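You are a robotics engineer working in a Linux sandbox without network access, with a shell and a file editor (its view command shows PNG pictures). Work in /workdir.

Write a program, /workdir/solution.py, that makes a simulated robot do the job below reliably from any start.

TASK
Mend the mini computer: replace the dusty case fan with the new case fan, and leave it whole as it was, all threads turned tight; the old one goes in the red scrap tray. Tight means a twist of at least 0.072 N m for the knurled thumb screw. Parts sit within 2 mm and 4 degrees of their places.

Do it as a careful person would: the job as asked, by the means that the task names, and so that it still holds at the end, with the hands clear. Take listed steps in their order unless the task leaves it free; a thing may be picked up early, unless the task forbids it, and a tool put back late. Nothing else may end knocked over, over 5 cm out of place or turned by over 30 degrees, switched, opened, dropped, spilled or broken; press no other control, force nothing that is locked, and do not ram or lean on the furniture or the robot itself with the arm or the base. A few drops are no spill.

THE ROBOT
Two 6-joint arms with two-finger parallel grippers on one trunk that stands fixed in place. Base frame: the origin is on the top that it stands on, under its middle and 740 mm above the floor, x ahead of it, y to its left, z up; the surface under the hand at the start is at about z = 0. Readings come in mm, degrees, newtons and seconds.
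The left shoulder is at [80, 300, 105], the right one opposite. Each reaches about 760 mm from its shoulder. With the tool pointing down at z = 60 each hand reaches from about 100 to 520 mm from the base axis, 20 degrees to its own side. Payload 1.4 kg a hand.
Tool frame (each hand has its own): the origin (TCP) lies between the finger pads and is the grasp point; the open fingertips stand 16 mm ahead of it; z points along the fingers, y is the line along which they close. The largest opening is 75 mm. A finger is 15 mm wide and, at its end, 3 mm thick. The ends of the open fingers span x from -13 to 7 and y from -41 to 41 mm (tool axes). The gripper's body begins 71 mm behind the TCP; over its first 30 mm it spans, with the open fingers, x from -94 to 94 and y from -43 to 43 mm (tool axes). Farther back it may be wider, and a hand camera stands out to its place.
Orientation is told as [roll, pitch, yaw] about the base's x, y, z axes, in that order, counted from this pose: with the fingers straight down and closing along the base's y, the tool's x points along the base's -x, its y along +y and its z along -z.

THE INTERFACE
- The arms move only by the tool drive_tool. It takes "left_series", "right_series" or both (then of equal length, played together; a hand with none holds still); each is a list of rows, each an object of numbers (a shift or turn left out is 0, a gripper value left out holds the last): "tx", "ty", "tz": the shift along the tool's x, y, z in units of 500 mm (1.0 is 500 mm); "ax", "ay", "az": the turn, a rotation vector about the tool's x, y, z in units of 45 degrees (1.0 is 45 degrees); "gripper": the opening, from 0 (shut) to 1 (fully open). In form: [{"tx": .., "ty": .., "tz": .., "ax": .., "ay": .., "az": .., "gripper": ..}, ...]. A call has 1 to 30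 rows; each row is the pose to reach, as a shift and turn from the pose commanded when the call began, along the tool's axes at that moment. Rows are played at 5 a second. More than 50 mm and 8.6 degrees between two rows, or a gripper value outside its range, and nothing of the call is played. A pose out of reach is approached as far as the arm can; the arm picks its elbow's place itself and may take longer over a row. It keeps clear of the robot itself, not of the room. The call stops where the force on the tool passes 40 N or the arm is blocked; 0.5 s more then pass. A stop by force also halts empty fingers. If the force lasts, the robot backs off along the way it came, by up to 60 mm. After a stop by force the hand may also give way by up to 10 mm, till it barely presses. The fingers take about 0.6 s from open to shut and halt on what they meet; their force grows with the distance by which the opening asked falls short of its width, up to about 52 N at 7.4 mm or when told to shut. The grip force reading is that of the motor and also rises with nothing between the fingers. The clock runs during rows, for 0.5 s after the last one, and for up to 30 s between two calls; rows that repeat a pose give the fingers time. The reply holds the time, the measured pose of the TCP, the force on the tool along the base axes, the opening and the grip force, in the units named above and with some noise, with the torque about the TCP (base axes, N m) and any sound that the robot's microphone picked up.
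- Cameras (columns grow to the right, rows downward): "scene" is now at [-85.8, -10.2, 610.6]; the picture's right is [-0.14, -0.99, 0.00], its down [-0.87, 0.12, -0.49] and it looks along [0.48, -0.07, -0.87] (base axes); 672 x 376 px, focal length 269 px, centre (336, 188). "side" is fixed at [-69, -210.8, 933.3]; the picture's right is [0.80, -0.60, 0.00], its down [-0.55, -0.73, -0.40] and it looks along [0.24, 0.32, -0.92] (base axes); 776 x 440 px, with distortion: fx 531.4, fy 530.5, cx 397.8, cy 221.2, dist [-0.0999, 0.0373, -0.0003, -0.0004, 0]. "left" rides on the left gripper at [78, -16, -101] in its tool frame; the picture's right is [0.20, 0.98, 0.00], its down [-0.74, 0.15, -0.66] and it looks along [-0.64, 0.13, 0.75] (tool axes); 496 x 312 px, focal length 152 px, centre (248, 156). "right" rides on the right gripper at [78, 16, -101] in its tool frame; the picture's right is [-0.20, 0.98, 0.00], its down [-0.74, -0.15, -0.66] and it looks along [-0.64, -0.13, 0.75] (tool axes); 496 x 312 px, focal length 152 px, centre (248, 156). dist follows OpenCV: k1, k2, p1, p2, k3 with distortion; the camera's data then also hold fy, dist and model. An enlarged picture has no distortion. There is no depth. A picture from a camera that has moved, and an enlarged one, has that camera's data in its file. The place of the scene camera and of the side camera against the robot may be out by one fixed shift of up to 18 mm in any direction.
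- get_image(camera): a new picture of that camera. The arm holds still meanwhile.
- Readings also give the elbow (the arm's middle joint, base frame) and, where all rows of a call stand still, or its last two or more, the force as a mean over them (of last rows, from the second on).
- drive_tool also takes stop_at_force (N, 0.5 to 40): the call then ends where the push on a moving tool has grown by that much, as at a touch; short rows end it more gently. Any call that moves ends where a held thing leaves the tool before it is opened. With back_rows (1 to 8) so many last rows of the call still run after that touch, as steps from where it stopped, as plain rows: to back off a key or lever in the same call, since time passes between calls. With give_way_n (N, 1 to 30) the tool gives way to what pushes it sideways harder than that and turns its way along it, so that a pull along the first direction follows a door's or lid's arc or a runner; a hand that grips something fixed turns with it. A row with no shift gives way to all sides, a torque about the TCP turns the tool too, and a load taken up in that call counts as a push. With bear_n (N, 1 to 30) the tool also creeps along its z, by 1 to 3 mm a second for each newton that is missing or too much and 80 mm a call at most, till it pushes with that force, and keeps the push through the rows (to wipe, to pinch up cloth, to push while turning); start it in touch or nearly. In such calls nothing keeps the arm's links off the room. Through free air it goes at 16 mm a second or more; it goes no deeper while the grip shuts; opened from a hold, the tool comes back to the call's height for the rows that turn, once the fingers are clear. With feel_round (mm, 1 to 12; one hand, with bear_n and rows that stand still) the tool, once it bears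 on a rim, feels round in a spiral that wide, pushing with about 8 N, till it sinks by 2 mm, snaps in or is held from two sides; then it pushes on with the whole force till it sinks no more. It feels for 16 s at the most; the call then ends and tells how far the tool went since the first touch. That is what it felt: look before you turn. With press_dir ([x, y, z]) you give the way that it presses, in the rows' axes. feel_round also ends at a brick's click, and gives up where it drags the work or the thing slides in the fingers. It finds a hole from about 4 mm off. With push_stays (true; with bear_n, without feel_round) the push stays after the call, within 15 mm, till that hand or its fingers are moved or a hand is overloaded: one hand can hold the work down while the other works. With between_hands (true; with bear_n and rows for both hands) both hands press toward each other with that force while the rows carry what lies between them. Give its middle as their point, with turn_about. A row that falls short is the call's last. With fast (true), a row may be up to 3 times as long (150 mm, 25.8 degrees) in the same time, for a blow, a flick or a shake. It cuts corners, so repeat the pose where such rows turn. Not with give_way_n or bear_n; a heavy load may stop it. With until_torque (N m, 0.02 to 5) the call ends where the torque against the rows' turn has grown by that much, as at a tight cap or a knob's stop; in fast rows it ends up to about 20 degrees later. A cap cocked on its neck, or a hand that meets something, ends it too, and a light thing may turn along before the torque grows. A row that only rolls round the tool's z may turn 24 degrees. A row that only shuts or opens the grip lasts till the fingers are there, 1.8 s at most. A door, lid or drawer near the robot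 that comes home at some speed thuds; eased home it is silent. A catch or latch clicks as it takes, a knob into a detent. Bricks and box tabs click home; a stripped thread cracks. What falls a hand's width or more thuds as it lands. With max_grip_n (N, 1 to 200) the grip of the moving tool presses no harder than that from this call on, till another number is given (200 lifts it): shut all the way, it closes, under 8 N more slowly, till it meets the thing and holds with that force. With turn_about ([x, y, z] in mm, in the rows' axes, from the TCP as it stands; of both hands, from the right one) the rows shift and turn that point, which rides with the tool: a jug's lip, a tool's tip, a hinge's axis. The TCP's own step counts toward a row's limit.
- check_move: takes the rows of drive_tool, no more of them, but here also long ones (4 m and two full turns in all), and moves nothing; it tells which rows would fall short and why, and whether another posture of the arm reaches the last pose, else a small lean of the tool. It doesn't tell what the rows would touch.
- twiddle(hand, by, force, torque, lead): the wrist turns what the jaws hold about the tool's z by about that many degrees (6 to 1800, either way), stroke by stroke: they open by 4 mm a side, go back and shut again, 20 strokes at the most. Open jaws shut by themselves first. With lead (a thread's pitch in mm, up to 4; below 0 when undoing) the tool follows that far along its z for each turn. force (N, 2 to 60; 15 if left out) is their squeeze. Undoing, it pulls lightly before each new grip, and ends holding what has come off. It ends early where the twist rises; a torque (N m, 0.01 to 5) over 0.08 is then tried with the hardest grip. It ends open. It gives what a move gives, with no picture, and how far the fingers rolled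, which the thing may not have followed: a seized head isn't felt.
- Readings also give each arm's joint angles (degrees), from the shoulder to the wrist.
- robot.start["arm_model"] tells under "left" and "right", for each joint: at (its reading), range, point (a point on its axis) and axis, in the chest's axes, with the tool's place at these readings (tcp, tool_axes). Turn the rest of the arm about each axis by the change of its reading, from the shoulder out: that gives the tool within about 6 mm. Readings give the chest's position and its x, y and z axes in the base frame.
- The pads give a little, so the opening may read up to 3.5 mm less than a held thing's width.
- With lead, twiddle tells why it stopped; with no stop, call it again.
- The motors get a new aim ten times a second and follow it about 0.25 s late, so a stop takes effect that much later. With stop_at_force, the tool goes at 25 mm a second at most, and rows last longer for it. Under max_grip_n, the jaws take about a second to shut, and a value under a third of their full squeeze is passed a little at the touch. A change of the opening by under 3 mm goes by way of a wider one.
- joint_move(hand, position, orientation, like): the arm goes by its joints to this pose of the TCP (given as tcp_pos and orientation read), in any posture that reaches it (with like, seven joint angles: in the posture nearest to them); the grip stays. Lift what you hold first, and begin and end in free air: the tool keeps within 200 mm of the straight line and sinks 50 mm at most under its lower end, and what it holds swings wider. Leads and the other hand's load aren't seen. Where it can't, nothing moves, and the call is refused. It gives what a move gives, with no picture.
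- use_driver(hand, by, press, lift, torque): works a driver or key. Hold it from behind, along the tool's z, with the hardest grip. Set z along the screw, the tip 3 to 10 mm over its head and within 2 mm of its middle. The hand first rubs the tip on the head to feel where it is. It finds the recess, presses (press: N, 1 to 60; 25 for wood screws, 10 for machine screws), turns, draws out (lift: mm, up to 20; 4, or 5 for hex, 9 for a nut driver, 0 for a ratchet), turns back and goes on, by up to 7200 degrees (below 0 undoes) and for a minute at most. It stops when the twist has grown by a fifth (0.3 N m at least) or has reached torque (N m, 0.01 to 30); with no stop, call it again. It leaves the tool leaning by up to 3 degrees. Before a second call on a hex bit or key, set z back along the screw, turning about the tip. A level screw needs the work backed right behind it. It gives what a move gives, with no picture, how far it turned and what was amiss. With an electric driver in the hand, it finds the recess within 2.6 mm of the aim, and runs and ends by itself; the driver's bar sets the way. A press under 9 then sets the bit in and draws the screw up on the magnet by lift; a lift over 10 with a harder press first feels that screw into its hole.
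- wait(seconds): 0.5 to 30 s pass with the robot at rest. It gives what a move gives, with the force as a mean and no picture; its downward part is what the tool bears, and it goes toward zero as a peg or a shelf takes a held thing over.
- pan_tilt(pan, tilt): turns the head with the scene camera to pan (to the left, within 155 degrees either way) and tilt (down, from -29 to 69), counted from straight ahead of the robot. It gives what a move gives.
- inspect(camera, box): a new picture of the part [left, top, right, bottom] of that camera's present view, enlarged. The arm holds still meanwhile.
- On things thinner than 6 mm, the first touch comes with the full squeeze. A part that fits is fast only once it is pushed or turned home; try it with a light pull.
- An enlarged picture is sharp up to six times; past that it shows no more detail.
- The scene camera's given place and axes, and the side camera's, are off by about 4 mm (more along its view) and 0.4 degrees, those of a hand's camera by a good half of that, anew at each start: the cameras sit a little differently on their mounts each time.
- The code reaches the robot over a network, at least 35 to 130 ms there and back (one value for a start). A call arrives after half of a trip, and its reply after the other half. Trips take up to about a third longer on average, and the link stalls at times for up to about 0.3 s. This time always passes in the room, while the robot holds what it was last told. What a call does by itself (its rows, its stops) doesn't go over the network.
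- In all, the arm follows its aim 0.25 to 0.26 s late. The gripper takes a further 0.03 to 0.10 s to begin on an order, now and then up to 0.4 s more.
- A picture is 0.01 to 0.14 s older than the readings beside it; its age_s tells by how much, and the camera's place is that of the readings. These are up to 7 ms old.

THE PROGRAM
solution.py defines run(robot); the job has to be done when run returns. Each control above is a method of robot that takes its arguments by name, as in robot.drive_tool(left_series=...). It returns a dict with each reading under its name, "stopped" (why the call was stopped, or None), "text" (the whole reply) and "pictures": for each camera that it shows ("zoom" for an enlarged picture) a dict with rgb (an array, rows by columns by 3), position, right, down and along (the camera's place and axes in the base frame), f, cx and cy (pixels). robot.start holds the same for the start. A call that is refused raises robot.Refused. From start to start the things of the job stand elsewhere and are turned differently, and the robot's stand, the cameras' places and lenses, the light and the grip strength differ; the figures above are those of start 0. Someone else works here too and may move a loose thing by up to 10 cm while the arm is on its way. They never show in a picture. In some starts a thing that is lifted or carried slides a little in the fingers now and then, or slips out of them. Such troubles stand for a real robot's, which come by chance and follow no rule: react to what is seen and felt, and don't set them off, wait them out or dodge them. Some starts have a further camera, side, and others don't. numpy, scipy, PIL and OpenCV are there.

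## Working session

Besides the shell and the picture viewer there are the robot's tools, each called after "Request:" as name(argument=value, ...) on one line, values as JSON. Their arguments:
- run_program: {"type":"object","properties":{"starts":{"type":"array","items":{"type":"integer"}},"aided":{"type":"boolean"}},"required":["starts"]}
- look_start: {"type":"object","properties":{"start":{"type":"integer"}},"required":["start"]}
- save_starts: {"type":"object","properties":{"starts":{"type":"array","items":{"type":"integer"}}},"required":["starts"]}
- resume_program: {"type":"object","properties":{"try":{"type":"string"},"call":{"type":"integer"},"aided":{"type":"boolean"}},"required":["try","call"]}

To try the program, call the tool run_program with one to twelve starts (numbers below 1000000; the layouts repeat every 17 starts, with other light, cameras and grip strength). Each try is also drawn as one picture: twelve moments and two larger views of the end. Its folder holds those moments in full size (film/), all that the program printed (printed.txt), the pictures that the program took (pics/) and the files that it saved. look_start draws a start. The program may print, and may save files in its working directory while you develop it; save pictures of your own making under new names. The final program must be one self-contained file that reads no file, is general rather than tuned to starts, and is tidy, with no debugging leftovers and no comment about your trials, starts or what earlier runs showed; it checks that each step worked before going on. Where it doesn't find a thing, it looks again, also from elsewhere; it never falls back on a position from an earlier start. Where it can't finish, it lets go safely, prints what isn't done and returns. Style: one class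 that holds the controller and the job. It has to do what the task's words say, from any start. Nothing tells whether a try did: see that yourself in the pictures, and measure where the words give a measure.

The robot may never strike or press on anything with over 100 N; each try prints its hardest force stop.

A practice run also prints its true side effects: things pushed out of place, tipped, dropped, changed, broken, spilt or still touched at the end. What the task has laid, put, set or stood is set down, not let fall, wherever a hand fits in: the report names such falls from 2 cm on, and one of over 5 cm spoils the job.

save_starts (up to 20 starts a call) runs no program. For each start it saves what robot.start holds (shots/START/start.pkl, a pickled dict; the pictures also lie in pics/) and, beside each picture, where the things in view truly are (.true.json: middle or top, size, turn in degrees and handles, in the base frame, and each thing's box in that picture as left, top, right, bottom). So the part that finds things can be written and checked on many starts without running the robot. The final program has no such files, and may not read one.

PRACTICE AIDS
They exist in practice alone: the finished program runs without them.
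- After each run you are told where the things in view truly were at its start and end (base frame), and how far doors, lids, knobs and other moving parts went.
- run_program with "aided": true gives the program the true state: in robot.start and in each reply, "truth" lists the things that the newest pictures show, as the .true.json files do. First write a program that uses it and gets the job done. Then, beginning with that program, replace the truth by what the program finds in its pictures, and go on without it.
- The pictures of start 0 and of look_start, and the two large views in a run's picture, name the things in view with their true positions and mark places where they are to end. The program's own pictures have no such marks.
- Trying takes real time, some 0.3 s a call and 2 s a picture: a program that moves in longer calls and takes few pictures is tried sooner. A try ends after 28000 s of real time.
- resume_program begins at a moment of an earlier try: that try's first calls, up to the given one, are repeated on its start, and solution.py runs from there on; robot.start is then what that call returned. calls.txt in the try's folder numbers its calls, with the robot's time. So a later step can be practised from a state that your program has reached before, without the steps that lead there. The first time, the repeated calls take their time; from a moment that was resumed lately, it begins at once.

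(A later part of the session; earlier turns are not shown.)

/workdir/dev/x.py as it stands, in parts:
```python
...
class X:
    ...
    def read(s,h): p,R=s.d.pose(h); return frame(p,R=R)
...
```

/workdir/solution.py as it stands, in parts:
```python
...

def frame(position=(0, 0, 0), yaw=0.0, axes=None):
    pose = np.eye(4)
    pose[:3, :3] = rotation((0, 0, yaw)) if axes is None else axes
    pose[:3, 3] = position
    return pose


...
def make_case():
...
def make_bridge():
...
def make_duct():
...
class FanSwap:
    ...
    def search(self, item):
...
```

Request:
run_program(starts=[212,213,214,215,216,217,218,219,220,221,222,223])

```text
start 212: the program ran to its end; ended at 1259 s after 887 calls; force stops 0; side effects: none; picture: runs/060_start212/film.png
truly, at the start (base frame, mm): new case fan middle [111.0, 14.0, 5.0], turned 134.0 degrees; mini computer lid middle [265.0, 80.0, 63.0], turned -90.0 degrees; knurled thumb screw middle [206.0, 21.0, 63.0], turned -90.0 degrees; scrap top [240.0, -120.0, 4.0], turned -90.0 degrees; green cross screwdriver middle [381.0, 435.0, 70.0], turned -90.0 degrees; silver cross screw middle [200.0, 373.0, 18.0], turned -90.0 degrees; netbook blower middle [288.0, 430.0, 4.0], turned -90.0 degrees; silver cross screw middle [200.0, 401.0, 18.0], turned -90.0 degrees; screwdriver foot middle [380.0, 435.0, 20.0], turned -90.0 degrees; screw rail middle [200.0, 415.0, 9.0], turned -90.0 degrees; silver cross screw middle [200.0, 429.0, 18.0], turned -90.0 degrees; silver cross screw middle [200.0, 457.0, 18.0], turned -90.0 degrees; mini computer middle [265.0, 80.0, 29.0], turned -90.0 degrees; flat netbook battery middle [290.0, 542.0, 17.0], turned 0.0 degrees; red scrap tray middle [240.0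, -120.0, 15.0], turned -90.0 degrees; battery rest middle [290.0, 535.0, 6.0], turned 0.0 degrees
truly, at the end (base frame, mm): new case fan middle [242.0, 92.0, 25.0], turned -180.0 degrees; mini computer lid middle [265.0, 80.0, 63.0], turned -90.0 degrees; knurled thumb screw middle [206.0, 21.0, 63.0], turned 34.0 degrees; dusty case fan middle [239.0, -119.0, 9.0], turned -90.0 degrees; scrap top [240.0, -120.0, 4.0], turned -90.0 degrees; nickel contact plate middle [167.0, -620.0, 15.0], turned -90.0 degrees; nickel contact plate middle [167.0, -580.0, 15.0], turned -90.0 degrees; nickel contact plate middle [167.0, -540.0, 15.0], turned -90.0 degrees; slotted parts block middle [182.0, -600.0, 7.0], turned -90.0 degrees; green guard board middle [222.0, -600.0, 15.0], turned -90.0 degrees; silver cross screw middle [200.0, 457.0, 18.0], turned -90.0 degrees; silver cross screw middle [200.0, 429.0, 18.0], turned -90.0 degrees; flat netbook battery middle [290.0, 542.0, 17.0], turned 0.0 degrees; battery rest middle [290.0, 535.0, 6.0], turned 0.0 degrees; screw rail middle [200.0, 415.0, 9.0], turned -90.0 degrees; silver cross screw middle [200.0, 401.0, 18.0], turned -90.0 degrees
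Trouble: the drive bridge is not where it was.
The thumb screw bears 0.22 N m.
Done.

start 213: the program ran to its end; ended at 1320 s after 895 calls; force stops 0; side effects: none; picture: runs/060_start213/film.png
truly, at the start (base frame, mm): new case fan middle [204.0, 158.0, 5.0], turned -32.0 degrees; mini computer lid middle [265.0, 30.0, 63.0], turned -90.0 degrees; knurled thumb screw middle [206.0, -29.0, 63.0], turned -90.0 degrees; scrap top [240.0, -170.0, 4.0], turned -90.0 degrees; green cross screwdriver middle [381.0, 385.0, 70.0], turned -90.0 degrees; screwdriver foot middle [380.0, 385.0, 20.0], turned -90.0 degrees; netbook blower middle [288.0, 380.0, 4.0], turned -90.0 degrees; red scrap tray middle [240.0, -170.0, 15.0], turned -90.0 degrees; screw rail middle [200.0, 365.0, 9.0], turned -90.0 degrees; flat netbook battery middle [290.0, 492.0, 17.0], turned 0.0 degrees; battery rest middle [290.0, 485.0, 6.0], turned 0.0 degrees; leaflet middle [466.0, -4.0, 133.0], turned -86.0 degrees; mini computer middle [265.0, 30.0, 29.0], turned -90.0 degrees; black pack lid middle [345.0, -660.0, 14.0], turned -90.0 degrees; nickel contact plate middle [167.0, -590.0, 15.0], turned -90.0 degrees; green guard board middle [222.0, -650.0, 15.0], turned -90.0 degrees
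truly, at the end (base frame, mm): new case fan middle [243.0, 42.0, 25.0], turned -90.0 degrees; mini computer lid middle [266.0, 29.0, 63.0], turned -90.0 degrees; knurled thumb screw middle [207.0, -30.0, 63.0], turned 47.0 degrees; dusty case fan middle [240.0, -170.0, 9.0], turned -90.0 degrees; scrap top [240.0, -170.0, 4.0], turned -90.0 degrees; nickel contact plate middle [167.0, -630.0, 15.0], turned -90.0 degrees; nickel contact plate middle [167.0, -590.0, 15.0], turned -90.0 degrees; nickel contact plate middle [167.0, -670.0, 15.0], turned -90.0 degrees; slotted parts block middle [182.0, -650.0, 7.0], turned -90.0 degrees; green guard board middle [222.0, -650.0, 15.0], turned -90.0 degrees; blue netbook middle [285.0, 700.0, 13.0], turned -90.0 degrees; black pack lid middle [345.0, -660.0, 14.0], turned -90.0 degrees; flat netbook battery middle [290.0, 492.0, 17.0], turned 0.0 degrees; battery rest middle [290.0, 485.0, 6.0], turned 0.0 degrees; screw rail middle [200.0, 365.0, 9.0], turned -90.0 degrees; netbook blower middle [288.0, 380.0, 4.0], turned -90.0 degrees
Trouble: the lid has slipped out of the fingers.
The thumb screw bears 0.25 N m.
Done.

start 214: the program ran to its end; ended at 1274 s after 862 calls; force stops 0; side effects: none; picture: runs/060_start214/film.png
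truly, at the start (base frame, mm): new case fan middle [224.0, 220.0, 5.0], turned -164.0 degrees; mini computer lid middle [265.0, 30.0, 63.0], turned -90.0 degrees; knurled thumb screw middle [206.0, -29.0, 63.0], turned -90.0 degrees; scrap top [240.0, -170.0, 4.0], turned -90.0 degrees; green cross screwdriver middle [381.0, 385.0, 70.0], turned -90.0 degrees; screwdriver foot middle [380.0, 385.0, 20.0], turned -90.0 degrees; netbook blower middle [288.0, 380.0, 4.0], turned -90.0 degrees; red scrap tray middle [240.0, -170.0, 15.0], turned -90.0 degrees; screw rail middle [200.0, 365.0, 9.0], turned -90.0 degrees; flat netbook battery middle [290.0, 492.0, 17.0], turned 0.0 degrees; battery rest middle [290.0, 485.0, 6.0], turned 0.0 degrees; leaflet middle [474.0, 15.0, 133.0], turned -93.0 degrees; mini computer middle [265.0, 30.0, 29.0], turned -90.0 degrees; black pack lid middle [345.0, -660.0, 14.0], turned -90.0 degrees; nickel contact plate middle [167.0, -590.0, 15.0], turned -90.0 degrees; green guard board middle [222.0, -650.0, 15.0], turned -90.0 degrees
truly, at the end (base frame, mm): new case fan middle [243.0, 44.0, 25.0], turned 179.0 degrees; mini computer lid middle [264.0, 31.0, 63.0], turned -91.0 degrees; knurled thumb screw middle [204.0, -27.0, 63.0], turned 42.0 degrees; dusty case fan middle [239.0, -169.0, 9.0], turned -90.0 degrees; scrap top [240.0, -170.0, 4.0], turned -90.0 degrees; nickel contact plate middle [167.0, -630.0, 15.0], turned -90.0 degrees; nickel contact plate middle [167.0, -590.0, 15.0], turned -90.0 degrees; nickel contact plate middle [167.0, -670.0, 15.0], turned -90.0 degrees; slotted parts block middle [182.0, -650.0, 7.0], turned -90.0 degrees; green guard board middle [222.0, -650.0, 15.0], turned -90.0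 degrees; blue netbook middle [285.0, 700.0, 13.0], turned -90.0 degrees; flat netbook battery middle [290.0, 492.0, 17.0], turned 0.0 degrees; battery rest middle [290.0, 485.0, 6.0], turned 0.0 degrees; black pack lid middle [345.0, -660.0, 14.0], turned -90.0 degrees; screw rail middle [200.0, 365.0, 9.0], turned -90.0 degrees; netbook blower middle [288.0, 380.0, 4.0], turned -90.0 degrees
The thumb screw bears 0.25 N m.
Done.

start 215: the program ran to its end; ended at 1426 s after 927 calls; force stops 0; side effects: none; picture: runs/060_start215/film.png
truly, at the start (base frame, mm): new case fan middle [137.0, 56.0, 5.0], turned 31.0 degrees; mini computer lid middle [265.0, 30.0, 63.0], turned -90.0 degrees; knurled thumb screw middle [206.0, -29.0, 63.0], turned -90.0 degrees; scrap top [240.0, -170.0, 4.0], turned -90.0 degrees; green cross screwdriver middle [381.0, 385.0, 70.0], turned -90.0 degrees; screwdriver foot middle [380.0, 385.0, 20.0], turned -90.0 degrees; netbook blower middle [288.0, 380.0, 4.0], turned -90.0 degrees; red scrap tray middle [240.0, -170.0, 15.0], turned -90.0 degrees; leaflet middle [487.0, 67.0, 133.0], turned -90.0 degrees; screw rail middle [200.0, 365.0, 9.0], turned -90.0 degrees; flat netbook battery middle [290.0, 492.0, 17.0], turned 0.0 degrees; mini computer middle [265.0, 30.0, 29.0], turned -90.0 degrees; black pack lid middle [345.0, -660.0, 14.0], turned -90.0 degrees; nickel contact plate middle [167.0, -590.0, 15.0], turned -90.0 degrees; green guard board middle [222.0, -650.0, 15.0], turned -90.0 degrees; nickel contact plate middle [167.0, -630.0, 15.0], turned -90.0 degrees
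truly, at the end (base frame, mm): new case fan middle [244.0, 42.0, 25.0], turned 180.0 degrees; mini computer lid middle [266.0, 30.0, 63.0], turned -90.0 degrees; knurled thumb screw middle [206.0, -29.0, 63.0], turned 45.0 degrees; dusty case fan middle [237.0, -169.0, 9.0], turned -90.0 degrees; scrap top [240.0, -170.0, 4.0], turned -90.0 degrees; nickel contact plate middle [167.0, -630.0, 15.0], turned -90.0 degrees; nickel contact plate middle [167.0, -670.0, 15.0], turned -90.0 degrees; nickel contact plate middle [167.0, -590.0, 15.0], turned -90.0 degrees; slotted parts block middle [182.0, -650.0, 7.0], turned -90.0 degrees; green guard board middle [222.0, -650.0, 15.0], turned -90.0 degrees; blue netbook middle [285.0, 700.0, 13.0], turned -90.0 degrees; black pack lid middle [345.0, -660.0, 14.0], turned -90.0 degrees; flat netbook battery middle [290.0, 492.0, 17.0], turned 0.0 degrees; screw rail middle [200.0, 365.0, 9.0], turned -90.0 degrees; netbook blower middle [288.0, 380.0, 4.0], turned -90.0 degrees; green cross screwdriver middle [381.0, 385.0, 70.0], turned -90.0 degrees
The thumb screw bears 0.22 N m.
Done.

start 216: the program ran to its end; ended at 1388 s after 1004 calls; force stops 0; side effects: none; picture: runs/060_start216/film.png
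truly, at the start (base frame, mm): new case fan middle [215.0, 208.0, 5.0], turned 128.0 degrees; mini computer lid middle [265.0, 30.0, 63.0], turned -90.0 degrees; knurled thumb screw middle [206.0, -29.0, 63.0], turned -90.0 degrees; scrap top [240.0, -170.0, 4.0], turned -90.0 degrees; green cross screwdriver middle [381.0, 385.0, 70.0], turned -90.0 degrees; screwdriver foot middle [380.0, 385.0, 20.0], turned -90.0 degrees; netbook blower middle [288.0, 380.0, 4.0], turned -90.0 degrees; red scrap tray middle [240.0, -170.0, 15.0], turned -90.0 degrees; screw rail middle [200.0, 365.0, 9.0], turned -90.0 degrees; flat netbook battery middle [290.0, 492.0, 17.0], turned 0.0 degrees; battery rest middle [290.0, 485.0, 6.0], turned 0.0 degrees; leaflet middle [488.0, -17.0, 133.0], turned -90.0 degrees; mini computer middle [265.0, 30.0, 29.0], turned -90.0 degrees; black pack lid middle [345.0, -660.0, 14.0], turned -90.0 degrees; nickel contact plate middle [167.0, -590.0, 15.0], turned -90.0 degrees; green guard board middle [222.0, -650.0, 15.0], turned -90.0 degrees
truly, at the end (base frame, mm): new case fan middle [244.0, 42.0, 25.0], turned 90.0 degrees; mini computer lid middle [265.0, 30.0, 63.0], turned -90.0 degrees; knurled thumb screw middle [206.0, -29.0, 63.0], turned 43.0 degrees; dusty case fan middle [239.0, -169.0, 9.0], turned -90.0 degrees; scrap top [240.0, -170.0, 4.0], turned -90.0 degrees; nickel contact plate middle [167.0, -630.0, 15.0], turned -90.0 degrees; nickel contact plate middle [167.0, -590.0, 15.0], turned -90.0 degrees; nickel contact plate middle [167.0, -670.0, 15.0], turned -90.0 degrees; slotted parts block middle [182.0, -650.0, 7.0], turned -90.0 degrees; green guard board middle [222.0, -650.0, 15.0], turned -90.0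 degrees; blue netbook middle [285.0, 700.0, 13.0], turned -90.0 degrees; flat netbook battery middle [290.0, 492.0, 17.0], turned 0.0 degrees; battery rest middle [290.0, 485.0, 6.0], turned 0.0 degrees; black pack lid middle [345.0, -660.0, 14.0], turned -90.0 degrees; screw rail middle [200.0, 365.0, 9.0], turned -90.0 degrees; netbook blower middle [288.0, 380.0, 4.0], turned -90.0 degrees
Trouble: the drive bridge has slipped out of the fingers.
Trouble: the air duct has slipped out of the fingers.
The thumb screw bears 0.21 N m.
Done.

start 217: the program ran to its end; ended at 1324 s after 940 calls; force stops 0; side effects: none; picture: runs/060_start217/film.png
truly, at the start (base frame, mm): new case fan middle [108.0, 90.0, 5.0], turned -23.0 degrees; mini computer lid middle [265.0, -70.0, 63.0], turned -90.0 degrees; knurled thumb screw middle [206.0, -129.0, 63.0], turned -90.0 degrees; scrap top [240.0, -270.0, 4.0], turned -90.0 degrees; green cross screwdriver middle [381.0, 285.0, 70.0], turned -90.0 degrees; screwdriver foot middle [380.0, 285.0, 20.0], turned -90.0 degrees; red scrap tray middle [240.0, -270.0, 15.0], turned -90.0 degrees; netbook blower middle [288.0, 280.0, 4.0], turned -90.0 degrees; flat netbook battery middle [290.0, 392.0, 17.0], turned 0.0 degrees; screw rail middle [200.0, 265.0, 9.0], turned -90.0 degrees; mini computer middle [265.0, -70.0, 29.0], turned -90.0 degrees; leaflet middle [467.0, -61.0, 133.0], turned -91.0 degrees; leaflet middle [539.0, 600.0, 133.0], turned -90.0 degrees; blue netbook middle [285.0, 600.0, 13.0], turned -90.0 degrees; nickel contact plate middle [167.0, -690.0, 15.0], turned -90.0 degrees
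truly, at the end (base frame, mm): new case fan middle [244.0, -60.0, 25.0], turned 1.0 degrees; mini computer lid middle [266.0, -71.0, 63.0], turned -89.0 degrees; knurled thumb screw middle [208.0, -132.0, 63.0], turned 30.0 degrees; dusty case fan middle [240.0, -269.0, 9.0], turned -90.0 degrees; scrap top [240.0, -270.0, 4.0], turned -90.0 degrees; nickel contact plate middle [167.0, -690.0, 15.0], turned -90.0 degrees; nickel contact plate middle [167.0, -730.0, 15.0], turned -90.0 degrees; nickel contact plate middle [167.0, -770.0, 15.0], turned -90.0 degrees; slotted parts block middle [182.0, -750.0, 7.0], turned -90.0 degrees; green guard board middle [222.0, -750.0, 15.0], turned -90.0 degrees; blue netbook middle [285.0, 600.0, 13.0], turned -90.0 degrees; black pack lid middle [345.0, -760.0, 14.0], turned -90.0 degrees; flat netbook battery middle [290.0, 392.0, 17.0], turned 0.0 degrees; screw rail middle [200.0, 265.0, 9.0], turned -90.0 degrees; red scrap tray middle [240.0, -270.0, 15.0], turned -90.0 degrees
Trouble: the drive bridge has slipped out of the fingers.
The thumb screw bears 0.19 N m.
Done.

start 218: the program ran to its end; ended at 1345 s after 934 calls; force stops 0; side effects: none; picture: runs/060_start218/film.png
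truly, at the start (base frame, mm): new case fan middle [143.0, 201.0, 5.0], turned 112.0 degrees; mini computer lid middle [215.0, -20.0, 63.0], turned -90.0 degrees; knurled thumb screw middle [156.0, -79.0, 63.0], turned -90.0 degrees; scrap top [190.0, -220.0, 4.0], turned -90.0 degrees; green cross screwdriver middle [331.0, 335.0, 70.0], turned -90.0 degrees; screwdriver foot middle [330.0, 335.0, 20.0], turned -90.0 degrees; red scrap tray middle [190.0, -220.0, 15.0], turned -90.0 degrees; netbook blower middle [238.0, 330.0, 4.0], turned -90.0 degrees; flat netbook battery middle [240.0, 442.0, 17.0], turned 0.0 degrees; leaflet middle [410.0, -73.0, 133.0], turned -89.0 degrees; screw rail middle [150.0, 315.0, 9.0], turned -90.0 degrees; mini computer middle [215.0, -20.0, 29.0], turned -90.0 degrees; leaflet middle [489.0, 650.0, 133.0], turned -90.0 degrees; blue netbook middle [235.0, 650.0, 13.0], turned -90.0 degrees; nickel contact plate middle [117.0, -640.0, 15.0], turned -90.0 degrees; black pack lid middle [295.0, -710.0, 14.0], turned -90.0 degrees
truly, at the end (base frame, mm): new case fan middle [192.0, -8.0, 25.0], turned 90.0 degrees; mini computer lid middle [215.0, -20.0, 63.0], turned -90.0 degrees; knurled thumb screw middle [155.0, -79.0, 63.0], turned 55.0 degrees; dusty case fan middle [189.0, -220.0, 9.0], turned -90.0 degrees; scrap top [190.0, -220.0, 4.0], turned -90.0 degrees; nickel contact plate middle [117.0, -640.0, 15.0], turned -90.0 degrees; nickel contact plate middle [117.0, -680.0, 15.0], turned -90.0 degrees; nickel contact plate middle [117.0, -720.0, 15.0], turned -90.0 degrees; slotted parts block middle [132.0, -700.0, 7.0], turned -90.0 degrees; green guard board middle [172.0, -700.0, 15.0], turned -90.0 degrees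; blue netbook middle [235.0, 650.0, 13.0], turned -90.0 degrees; flat netbook battery middle [240.0, 442.0, 17.0], turned 0.0 degrees; black pack lid middle [295.0, -710.0, 14.0], turned -90.0 degrees; screw rail middle [150.0, 315.0, 9.0], turned -90.0 degrees; netbook blower middle [238.0, 330.0, 4.0], turned -90.0 degrees; green cross screwdriver middle [331.0, 335.0, 70.0], turned -90.0 degrees
The thumb screw bears 0.17 N m.
Done.

start 219: the program ran to its end; ended at 1321 s after 943 calls; force stops 0; side effects: none; picture: runs/060_start219/film.png
truly, at the start (base frame, mm): new case fan middle [166.0, 122.0, 5.0], turned -142.0 degrees; mini computer lid middle [215.0, -20.0, 63.0], turned -90.0 degrees; knurled thumb screw middle [156.0, -79.0, 63.0], turned -90.0 degrees; scrap top [165.0, -176.0, 4.0], turned 91.0 degrees; green cross screwdriver middle [331.0, 335.0, 70.0], turned -90.0 degrees; screwdriver foot middle [330.0, 335.0, 20.0], turned -90.0 degrees; netbook blower middle [238.0, 330.0, 4.0], turned -90.0 degrees; red scrap tray middle [165.0, -176.0, 15.0], turned 91.0 degrees; flat netbook battery middle [240.0, 442.0, 17.0], turned 0.0 degrees; leaflet middle [427.0, -64.0, 133.0], turned -88.0 degrees; screw rail middle [150.0, 315.0, 9.0], turned -90.0 degrees; mini computer middle [215.0, -20.0, 29.0], turned -90.0 degrees; leaflet middle [489.0, 650.0, 133.0], turned -90.0 degrees; blue netbook middle [235.0, 650.0, 13.0], turned -90.0 degrees; nickel contact plate middle [117.0, -640.0, 15.0], turned -90.0 degrees; black pack lid middle [295.0, -710.0, 14.0], turned -90.0 degrees
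truly, at the end (base frame, mm): new case fan middle [193.0, -7.0, 25.0], turned 179.0 degrees; mini computer lid middle [214.0, -19.0, 63.0], turned -91.0 degrees; knurled thumb screw middle [155.0, -78.0, 63.0], turned 26.0 degrees; dusty case fan middle [165.0, -175.0, 9.0], turned -90.0 degrees; scrap top [165.0, -176.0, 4.0], turned 90.0 degrees; nickel contact plate middle [117.0, -640.0, 15.0], turned -90.0 degrees; nickel contact plate middle [117.0, -680.0, 15.0], turned -90.0 degrees; nickel contact plate middle [117.0, -720.0, 15.0], turned -90.0 degrees; slotted parts block middle [132.0, -700.0, 7.0], turned -90.0 degrees; green guard board middle [172.0, -700.0, 15.0], turned -90.0 degrees; blue netbook middle [235.0, 650.0, 13.0], turned -90.0 degrees; black pack lid middle [295.0, -710.0, 14.0], turned -90.0 degrees; flat netbook battery middle [240.0, 442.0, 17.0], turned 0.0 degrees; screw rail middle [150.0, 315.0, 9.0], turned -90.0 degrees; netbook blower middle [238.0, 330.0, 4.0], turned -90.0 degrees; green cross screwdriver middle [331.0, 335.0, 70.0], turned -90.0 degrees
The thumb screw bears 0.21 N m.
Done.

start 220: the program ran to its end; ended at 1281 s after 855 calls; force stops 0; side effects: none; picture: runs/060_start220/film.png
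truly, at the start (base frame, mm): new case fan middle [271.0, 202.0, 5.0], turned -161.0 degrees; mini computer lid middle [265.0, 30.0, 63.0], turned -90.0 degrees; knurled thumb screw middle [206.0, -29.0, 63.0], turned -90.0 degrees; scrap top [240.0, -170.0, 4.0], turned -90.0 degrees; green cross screwdriver middle [381.0, 385.0, 70.0], turned -90.0 degrees; screwdriver foot middle [380.0, 385.0, 20.0], turned -90.0 degrees; netbook blower middle [288.0, 380.0, 4.0], turned -90.0 degrees; red scrap tray middle [240.0, -170.0, 15.0], turned -90.0 degrees; screw rail middle [200.0, 365.0, 9.0], turned -90.0 degrees; flat netbook battery middle [290.0, 492.0, 17.0], turned 0.0 degrees; battery rest middle [290.0, 485.0, 6.0], turned 0.0 degrees; leaflet middle [486.0, -15.0, 133.0], turned -93.0 degrees; mini computer middle [265.0, 30.0, 29.0], turned -90.0 degrees; black pack lid middle [345.0, -660.0, 14.0], turned -90.0 degrees; nickel contact plate middle [167.0, -590.0, 15.0], turned -90.0 degrees; green guard board middle [222.0, -650.0, 15.0], turned -90.0 degrees
truly, at the end (base frame, mm): new case fan middle [242.0, 42.0, 25.0], turned 180.0 degrees; mini computer lid middle [265.0, 30.0, 63.0], turned -90.0 degrees; knurled thumb screw middle [206.0, -29.0, 63.0], turned 36.0 degrees; dusty case fan middle [239.0, -170.0, 9.0], turned -90.0 degrees; scrap top [240.0, -170.0, 4.0], turned -90.0 degrees; nickel contact plate middle [167.0, -630.0, 15.0], turned -90.0 degrees; nickel contact plate middle [167.0, -670.0, 15.0], turned -90.0 degrees; nickel contact plate middle [167.0, -590.0, 15.0], turned -90.0 degrees; slotted parts block middle [182.0, -650.0, 7.0], turned -90.0 degrees; green guard board middle [222.0, -650.0, 15.0], turned -90.0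 degrees; blue netbook middle [285.0, 700.0, 13.0], turned -90.0 degrees; flat netbook battery middle [290.0, 492.0, 17.0], turned 0.0 degrees; battery rest middle [290.0, 485.0, 6.0], turned 0.0 degrees; black pack lid middle [345.0, -660.0, 14.0], turned -90.0 degrees; screw rail middle [200.0, 365.0, 9.0], turned -90.0 degrees; netbook blower middle [288.0, 380.0, 4.0], turned -90.0 degrees
The thumb screw bears 0.27 N m.
Done.

start 221: the program ran to its end; ended at 1274 s after 849 calls; force stops 0; side effects: none; picture: runs/060_start221/film.png
truly, at the start (base frame, mm): new case fan middle [181.0, 214.0, 5.0], turned 88.0 degrees; mini computer lid middle [265.0, 30.0, 63.0], turned -90.0 degrees; knurled thumb screw middle [206.0, -29.0, 63.0], turned -90.0 degrees; scrap top [240.0, -170.0, 4.0], turned -90.0 degrees; green cross screwdriver middle [381.0, 385.0, 70.0], turned -90.0 degrees; netbook blower middle [288.0, 380.0, 4.0], turned -90.0 degrees; silver cross screw middle [200.0, 351.0, 18.0], turned -90.0 degrees; screwdriver foot middle [380.0, 385.0, 20.0], turned -90.0 degrees; silver cross screw middle [200.0, 379.0, 18.0], turned -90.0 degrees; screw rail middle [200.0, 365.0, 9.0], turned -90.0 degrees; silver cross screw middle [200.0, 407.0, 18.0], turned -90.0 degrees; flat netbook battery middle [290.0, 492.0, 17.0], turned 0.0 degrees; battery rest middle [290.0, 485.0, 6.0], turned 0.0 degrees; red scrap tray middle [240.0, -170.0, 15.0], turned -90.0 degrees; leaflet middle [476.0, 68.0, 133.0], turned -91.0 degrees; mini computer middle [265.0, 30.0, 29.0], turned -90.0 degrees
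truly, at the end (base frame, mm): new case fan middle [243.0, 42.0, 25.0], turned 90.0 degrees; mini computer lid middle [266.0, 31.0, 63.0], turned -90.0 degrees; knurled thumb screw middle [206.0, -28.0, 63.0], turned 42.0 degrees; dusty case fan middle [239.0, -169.0, 9.0], turned -90.0 degrees; scrap top [240.0, -170.0, 4.0], turned -90.0 degrees; nickel contact plate middle [167.0, -630.0, 15.0], turned -90.0 degrees; nickel contact plate middle [167.0, -670.0, 15.0], turned -90.0 degrees; nickel contact plate middle [167.0, -590.0, 15.0], turned -90.0 degrees; slotted parts block middle [182.0, -650.0, 7.0], turned -90.0 degrees; green guard board middle [222.0, -650.0, 15.0], turned -90.0 degrees; blue netbook middle [285.0, 700.0, 13.0], turned -90.0 degrees; silver cross screw middle [200.0, 407.0, 18.0], turned -90.0 degrees; black pack lid middle [345.0, -660.0, 14.0], turned -90.0 degrees; flat netbook battery middle [290.0, 492.0, 17.0], turned 0.0 degrees; silver cross screw middle [200.0, 379.0, 18.0], turned -90.0 degrees; battery rest middle [290.0, 485.0, 6.0], turned 0.0 degrees
The thumb screw bears 0.24 N m.
Done.

start 222: the program ran to its end; ended at 1321 s after 852 calls; force stops 0; side effects: none; picture: runs/060_start222/film.png
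truly, at the start (base frame, mm): new case fan middle [159.0, 159.0, 5.0], turned -38.0 degrees; mini computer lid middle [265.0, 30.0, 63.0], turned -90.0 degrees; knurled thumb screw middle [206.0, -29.0, 63.0], turned -90.0 degrees; scrap top [240.0, -170.0, 4.0], turned -90.0 degrees; green cross screwdriver middle [381.0, 385.0, 70.0], turned -90.0 degrees; screwdriver foot middle [380.0, 385.0, 20.0], turned -90.0 degrees; netbook blower middle [288.0, 380.0, 4.0], turned -90.0 degrees; leaflet middle [480.0, 88.0, 133.0], turned -95.0 degrees; red scrap tray middle [240.0, -170.0, 15.0], turned -90.0 degrees; screw rail middle [200.0, 365.0, 9.0], turned -90.0 degrees; flat netbook battery middle [290.0, 492.0, 17.0], turned 0.0 degrees; mini computer middle [265.0, 30.0, 29.0], turned -90.0 degrees; black pack lid middle [345.0, -660.0, 14.0], turned -90.0 degrees; leaflet middle [539.0, 700.0, 133.0], turned -90.0 degrees; blue netbook middle [285.0, 700.0, 13.0], turned -90.0 degrees; slotted parts block middle [182.0, -650.0, 7.0], turned -90.0 degrees
truly, at the end (base frame, mm): new case fan middle [243.0, 43.0, 25.0], turned 90.0 degrees; mini computer lid middle [264.0, 31.0, 63.0], turned -90.0 degrees; knurled thumb screw middle [205.0, -28.0, 63.0], turned 44.0 degrees; dusty case fan middle [239.0, -170.0, 9.0], turned -90.0 degrees; scrap top [240.0, -170.0, 4.0], turned -90.0 degrees; nickel contact plate middle [167.0, -630.0, 15.0], turned -90.0 degrees; nickel contact plate middle [167.0, -590.0, 15.0], turned -90.0 degrees; nickel contact plate middle [167.0, -670.0, 15.0], turned -90.0 degrees; slotted parts block middle [182.0, -650.0, 7.0], turned -90.0 degrees; green guard board middle [222.0, -650.0, 15.0], turned -90.0 degrees; blue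 netbook middle [285.0, 700.0, 13.0], turned -90.0 degrees; black pack lid middle [345.0, -660.0, 14.0], turned -90.0 degrees; flat netbook battery middle [290.0, 492.0, 17.0], turned 0.0 degrees; screw rail middle [200.0, 365.0, 9.0], turned -90.0 degrees; netbook blower middle [288.0, 380.0, 4.0], turned -90.0 degrees; green cross screwdriver middle [381.0, 385.0, 70.0], turned -90.0 degrees
The thumb screw bears 0.22 N m.
Done.

start 223: the program ran to its end; ended at 1292 s after 837 calls; force stops 0; side effects: none; picture: runs/060_start223/film.png
truly, at the start (base frame, mm): new case fan middle [231.0, 199.0, 5.0], turned -116.0 degrees; mini computer lid middle [265.0, 30.0, 63.0], turned -90.0 degrees; knurled thumb screw middle [206.0, -29.0, 63.0], turned -90.0 degrees; scrap top [238.0, -120.0, 4.0], turned -1.0 degrees; green cross screwdriver middle [381.0, 385.0, 70.0], turned -90.0 degrees; screwdriver foot middle [380.0, 385.0, 20.0], turned -90.0 degrees; netbook blower middle [288.0, 380.0, 4.0], turned -90.0 degrees; screw rail middle [200.0, 365.0, 9.0], turned -90.0 degrees; leaflet middle [477.0, 61.0, 133.0], turned -93.0 degrees; flat netbook battery middle [290.0, 492.0, 17.0], turned 0.0 degrees; red scrap tray middle [238.0, -120.0, 15.0], turned -1.0 degrees; mini computer middle [265.0, 30.0, 29.0], turned -90.0 degrees; black pack lid middle [345.0, -660.0, 14.0], turned -90.0 degrees; nickel contact plate middle [167.0, -590.0, 15.0], turned -90.0 degrees; green guard board middle [222.0, -650.0, 15.0], turned -90.0 degrees; leaflet middle [539.0, 700.0, 133.0], turned -90.0 degrees
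truly, at the end (base frame, mm): new case fan middle [243.0, 43.0, 25.0], turned -90.0 degrees; mini computer lid middle [264.0, 31.0, 63.0], turned -90.0 degrees; knurled thumb screw middle [205.0, -29.0, 63.0], turned 29.0 degrees; dusty case fan middle [237.0, -119.0, 9.0], turned -91.0 degrees; scrap top [238.0, -120.0, 4.0], turned -1.0 degrees; nickel contact plate middle [167.0, -630.0, 15.0], turned -90.0 degrees; nickel contact plate middle [167.0, -590.0, 15.0], turned -90.0 degrees; nickel contact plate middle [167.0, -670.0, 15.0], turned -90.0 degrees; slotted parts block middle [182.0, -650.0, 7.0], turned -90.0 degrees; green guard board middle [222.0, -650.0, 15.0], turned -90.0 degrees; blue netbook middle [285.0, 700.0, 13.0], turned -90.0 degrees; flat netbook battery middle [290.0, 492.0, 17.0], turned 0.0 degrees; black pack lid middle [345.0, -660.0, 14.0], turned -90.0 degrees; screw rail middle [200.0, 365.0, 9.0], turned -90.0 degrees; netbook blower middle [288.0, 380.0, 4.0], turned -90.0 degrees; green cross screwdriver middle [381.0, 385.0, 70.0], turned -90.0 degrees
The thumb screw bears 0.22 N m.
Done.
```

```bash
cd /workdir && cmp solution.py final_060.py && cmp solution.py runs/060_start223/solution.py && echo same && cat > t33.py <<'E'
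import glob,json,re
exec(open('final_060.py').read())
case,bridge,duct=make_case(),make_bridge(),make_duct()
tiles=[]
for s in range(212,224):
    fs=sorted(glob.glob(f'runs/060_start{s}/pics/*_zoom.json'),key=lambda f:int(re.search(r'(\d+)_zoom',f).group(1)))
    J=[json.load(open(f)) for f in fs]
    scene=[i for i,j in enumerate(J) if j['position'][2]>500]
    wide=[i for i in scene if J[i]['f']<300][-1]      # the table is mapped last just before the lid is fetched
    i=wide-2
    first=[k for k in scene if J[k]['f']<300]
    im=cv2.imread(fs[i].replace('.json','.png')); h,w=im.shape[:2]
    t=im[:,w//2-h//2-20:w//2+h//2+20].copy(); t=cv2.resize(t,(400,360)); cv2.putText(t,str(s),(6,24),0,.8,(0,255,255),2); tiles.append(t)
cv2.imwrite('check060.png',np.vstack([np.hstack(tiles[r*4:r*4+4]) for r in range(3)]))
E
python t33.py
```

```text
sameTraceback (most recent call last):
  File "/workdir/t33.py", line 9, in <module>
    wide=[i for i in scene if J[i]['f']<300][-1]      # the table is mapped last just before the lid is fetched
         ~~~~~~~~~~~~~~~~~~~~~~~~~~~~~~~~~~~^^^^
IndexError: list index out of range
```

View /workdir/check060.png

```text
The path /workdir/check060.png does not exist. Please provide a valid path.
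```

View /workdir/runs/060_start213/film.png

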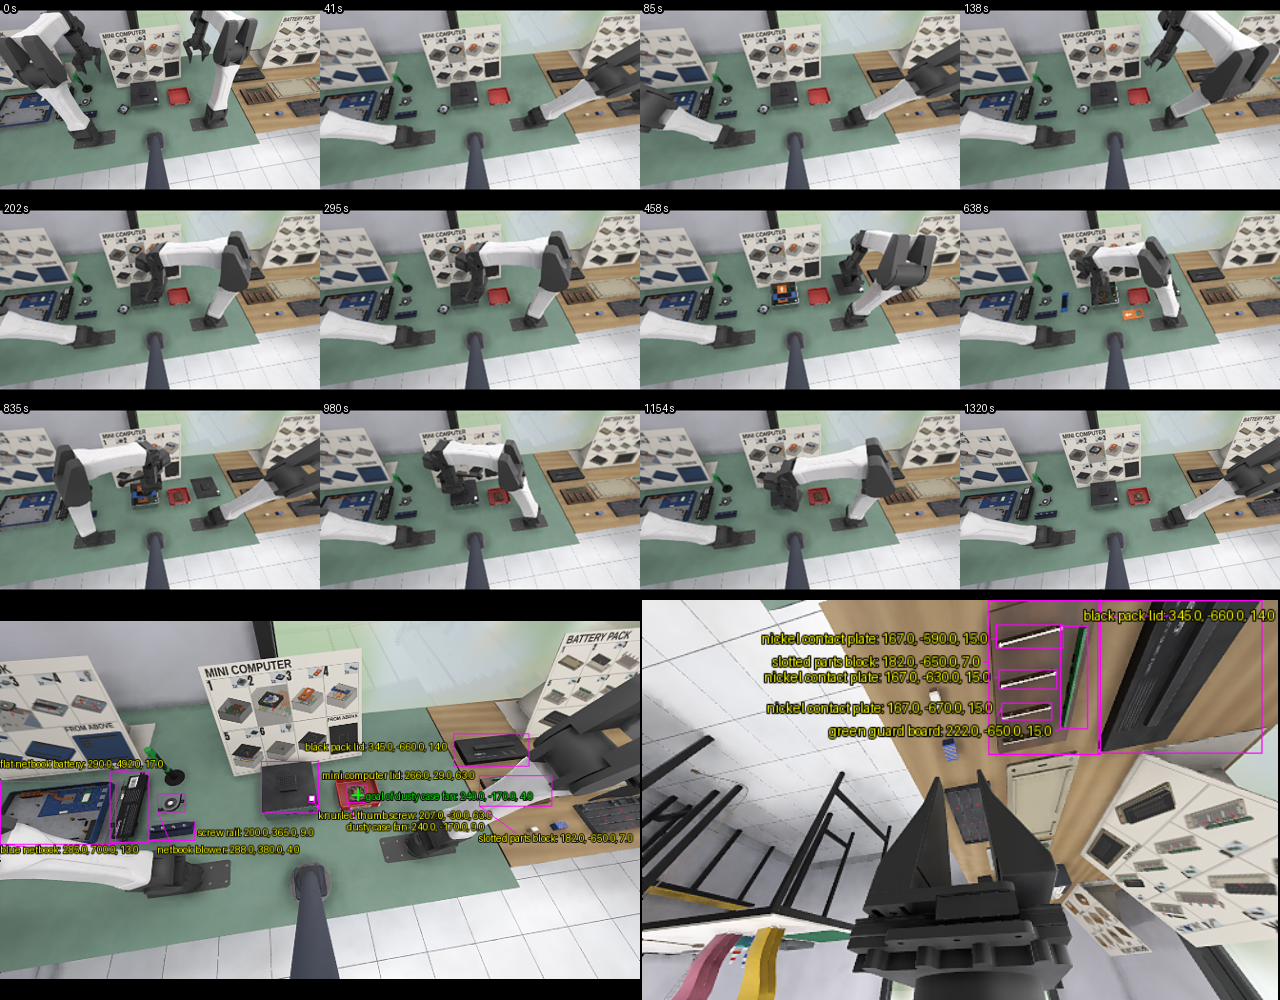

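```bash
cd /workdir && python - <<'E'
import glob,json,re
for s in (212,213,216):
    fs=sorted(glob.glob(f'runs/060_start{s}/pics/*_zoom.json'),key=lambda f:int(re.search(r'(\d+)_zoom',f).group(1)))
    print(s,len(fs),' '.join(f"{re.search(r'(\d+)_zoom',f).group(1)}:{'S' if json.load(open(f))['position'][2]>500 else 'h'}{json.load(open(f))['f']:.0f}" for f in fs[-70:]))
E
ls runs/060_start212/film
```

```text
212 223 693:S256 707:h332 709:h290 716:h275 718:h274 719:h251 721:h272 722:h241 724:h272 725:h237 729:h272 730:h229 734:h259 735:h323 739:S1157 740:S1111 741:S1454 742:S256 771:h255 775:h290 777:h251 779:h251 786:h242 791:h241 792:S1533 794:h241 796:h241 797:h411 798:S1533 799:h411 801:S1533 802:h411 804:S1533 805:h411 807:S1533 808:h408 810:S1533 811:h404 813:S1533 814:h401 816:S1533 817:h397 819:S1533 820:h394 822:S1533 823:h388 826:h241 830:h257 833:S1229 834:S1274 839:h347 844:h342 850:h339 856:h342 862:h339 867:h341 872:h342 878:h340 883:h339 888:h341 894:h340 900:h341 905:h340 910:h339 915:h359 939:S1231 940:S1274 941:S1232 942:S1454 943:S1533
213 252 764:h434 766:S1432 767:h434 769:S1432 770:h434 773:S1432 774:h424 776:S1432 777:h428 779:S1432 780:h425 782:S1432 783:h422 785:S1432 786:h414 788:S1432 789:h417 791:S1432 792:h409 796:h238 797:S1432 799:h238 801:h238 802:h430 803:S1432 804:h430 806:S1432 807:h428 809:S1432 810:h429 812:S1432 813:h420 815:S1432 816:h414 818:S1432 819:h416 821:S1432 822:h412 824:S1432 825:h406 827:S1432 828:h407 830:S1432 831:h404 833:S1432 834:h404 837:h238 841:h254 845:S1350 846:S1404 850:h250 855:h238 861:h239 867:h239 872:h238 878:h238 885:h238 890:h238 895:h236 900:h238 906:h237 911:h237 916:h236 922:h236 927:h322 948:S1347 949:S1398 950:S1354 951:S1432 952:S1432
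216 276 834:h257 835:h238 837:h257 838:h233 840:h257 841:h234 845:h257 846:h219 850:h259 851:h306 854:S1010 855:S1096 856:S1336 857:S230 884:h254 888:h291 890:h248 892:h250 899:h238 903:h238 904:S1380 906:h238 908:h237 909:h380 910:S1380 911:h380 913:S1380 914:h378 916:S1380 917:h376 919:S1380 920:h373 922:S1380 923:h373 925:S1380 926:h368 929:S1380 930:h364 932:S1380 933:h362 935:S1380 936:h362 938:S1380 939:h358 941:S1380 942:h354 945:h238 949:h257 952:S1208 953:S1254 957:h248 962:h236 969:h236 974:h235 979:h236 985:h236 990:h235 995:h236 1001:h235 1007:h236 1012:h234 1018:h234 1023:h234 1029:h235 1035:h332 1057:S1210 1058:S1254 1059:S1212 1060:S1336 1061:S1380
00_0s.png
01_39s.png
02_81s.png
03_133s.png
04_206s.png
05_301s.png
06_420s.png
07_584s.png
08_802s.png
09_942s.png
10_1109s.png
11_1259s.png
```

```bash
cd /workdir && sed -i "s/\['position'\]\[2\]>500/['position'][2]>420/; s/\['f'\]<300/['f']<380/g" t33.py && python t33.py
```

```text
(no output)
```

View /workdir/check060.png

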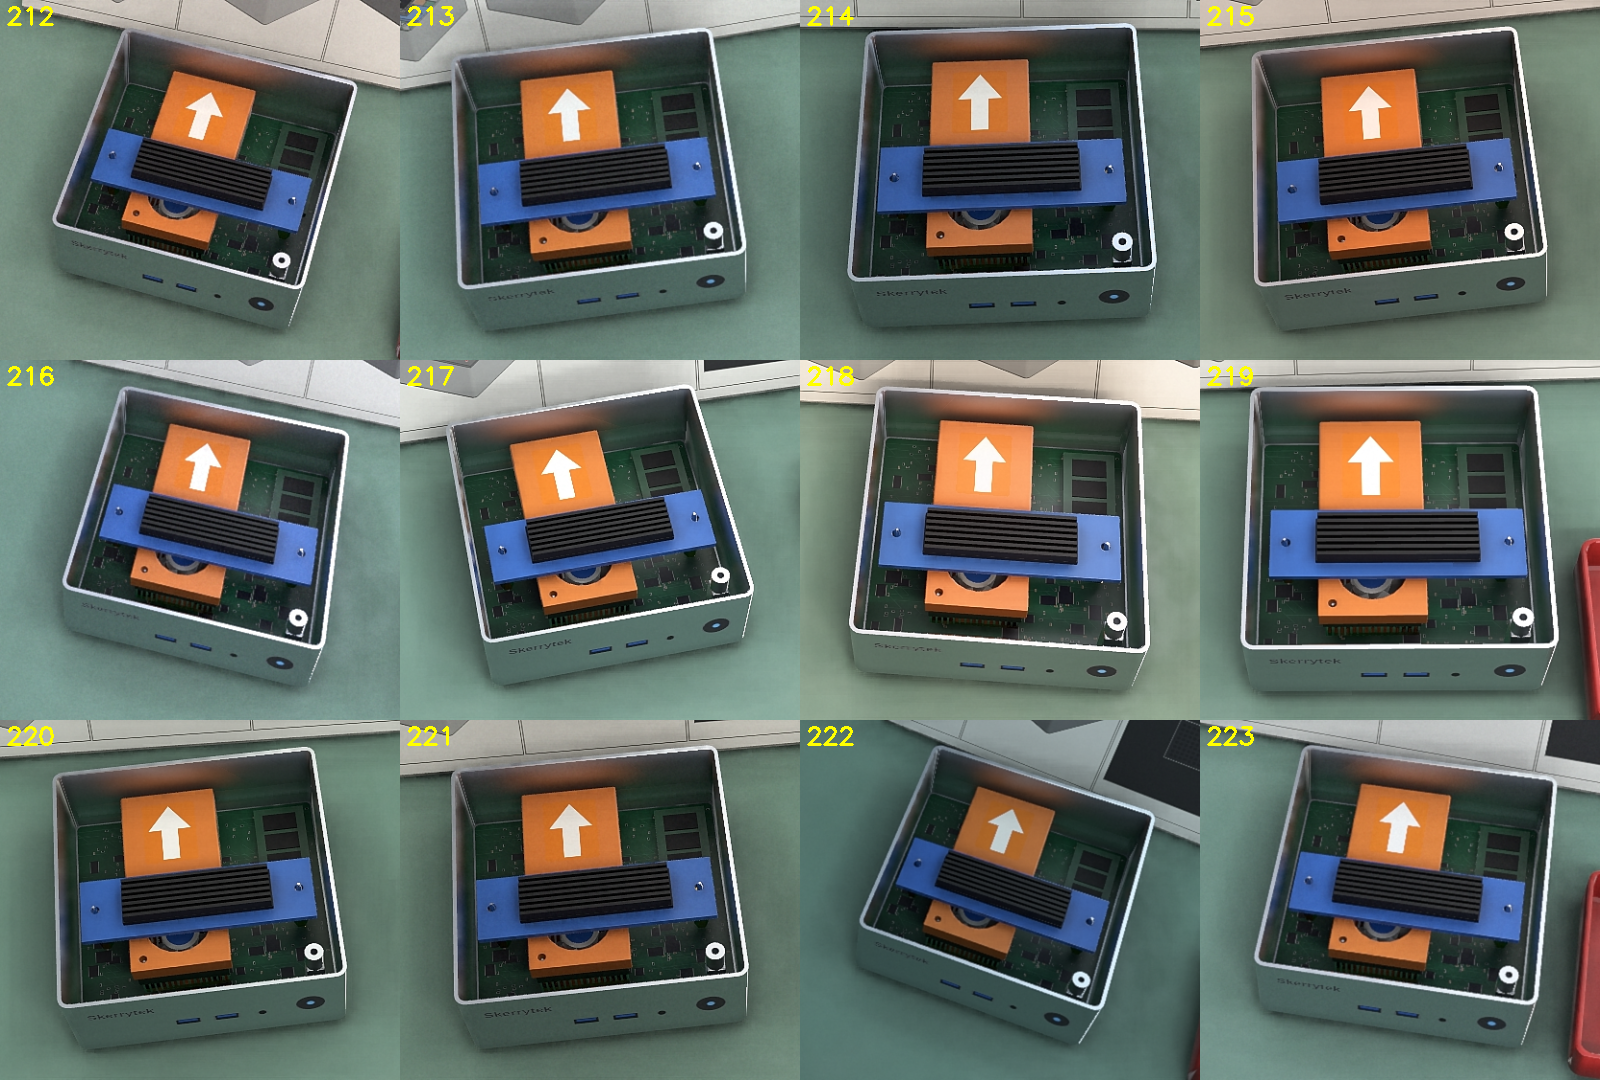

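```bash
cd /workdir && cmp solution.py runs/060_start212/solution.py && echo tested-file; grep -n -i -E "truth|open\(|pickle|imwrite|debug|TODO|start [0-9]" solution.py; grep -n "^import\|^from\|^class\|^def run\|print(" solution.py
```

```text
tested-file
8:from contextlib import suppress
9:from types import SimpleNamespace
11:import cv2
12:import numpy as np
13:from numpy.linalg import inv, norm
265:def footprint(item, margin=6):
565:class FanSwap:
659:            points = np.vstack([points, apply(in_hand, footprint(item))])
837:        head = apply(inv(self.lid.seat) @ raised(self.screw.seat, 14), footprint(self.screw, 0))
1045:        corners = footprint(item, 0)
1325:        print(f"The thumb screw bears {twist:.2f} N m.")
1344:                print(f"Trouble: {trouble}.")
1381:        print("Not done: " + "; ".join(step[0] for step in steps) + "." if steps else "Done.")
1384:def run(robot):
```

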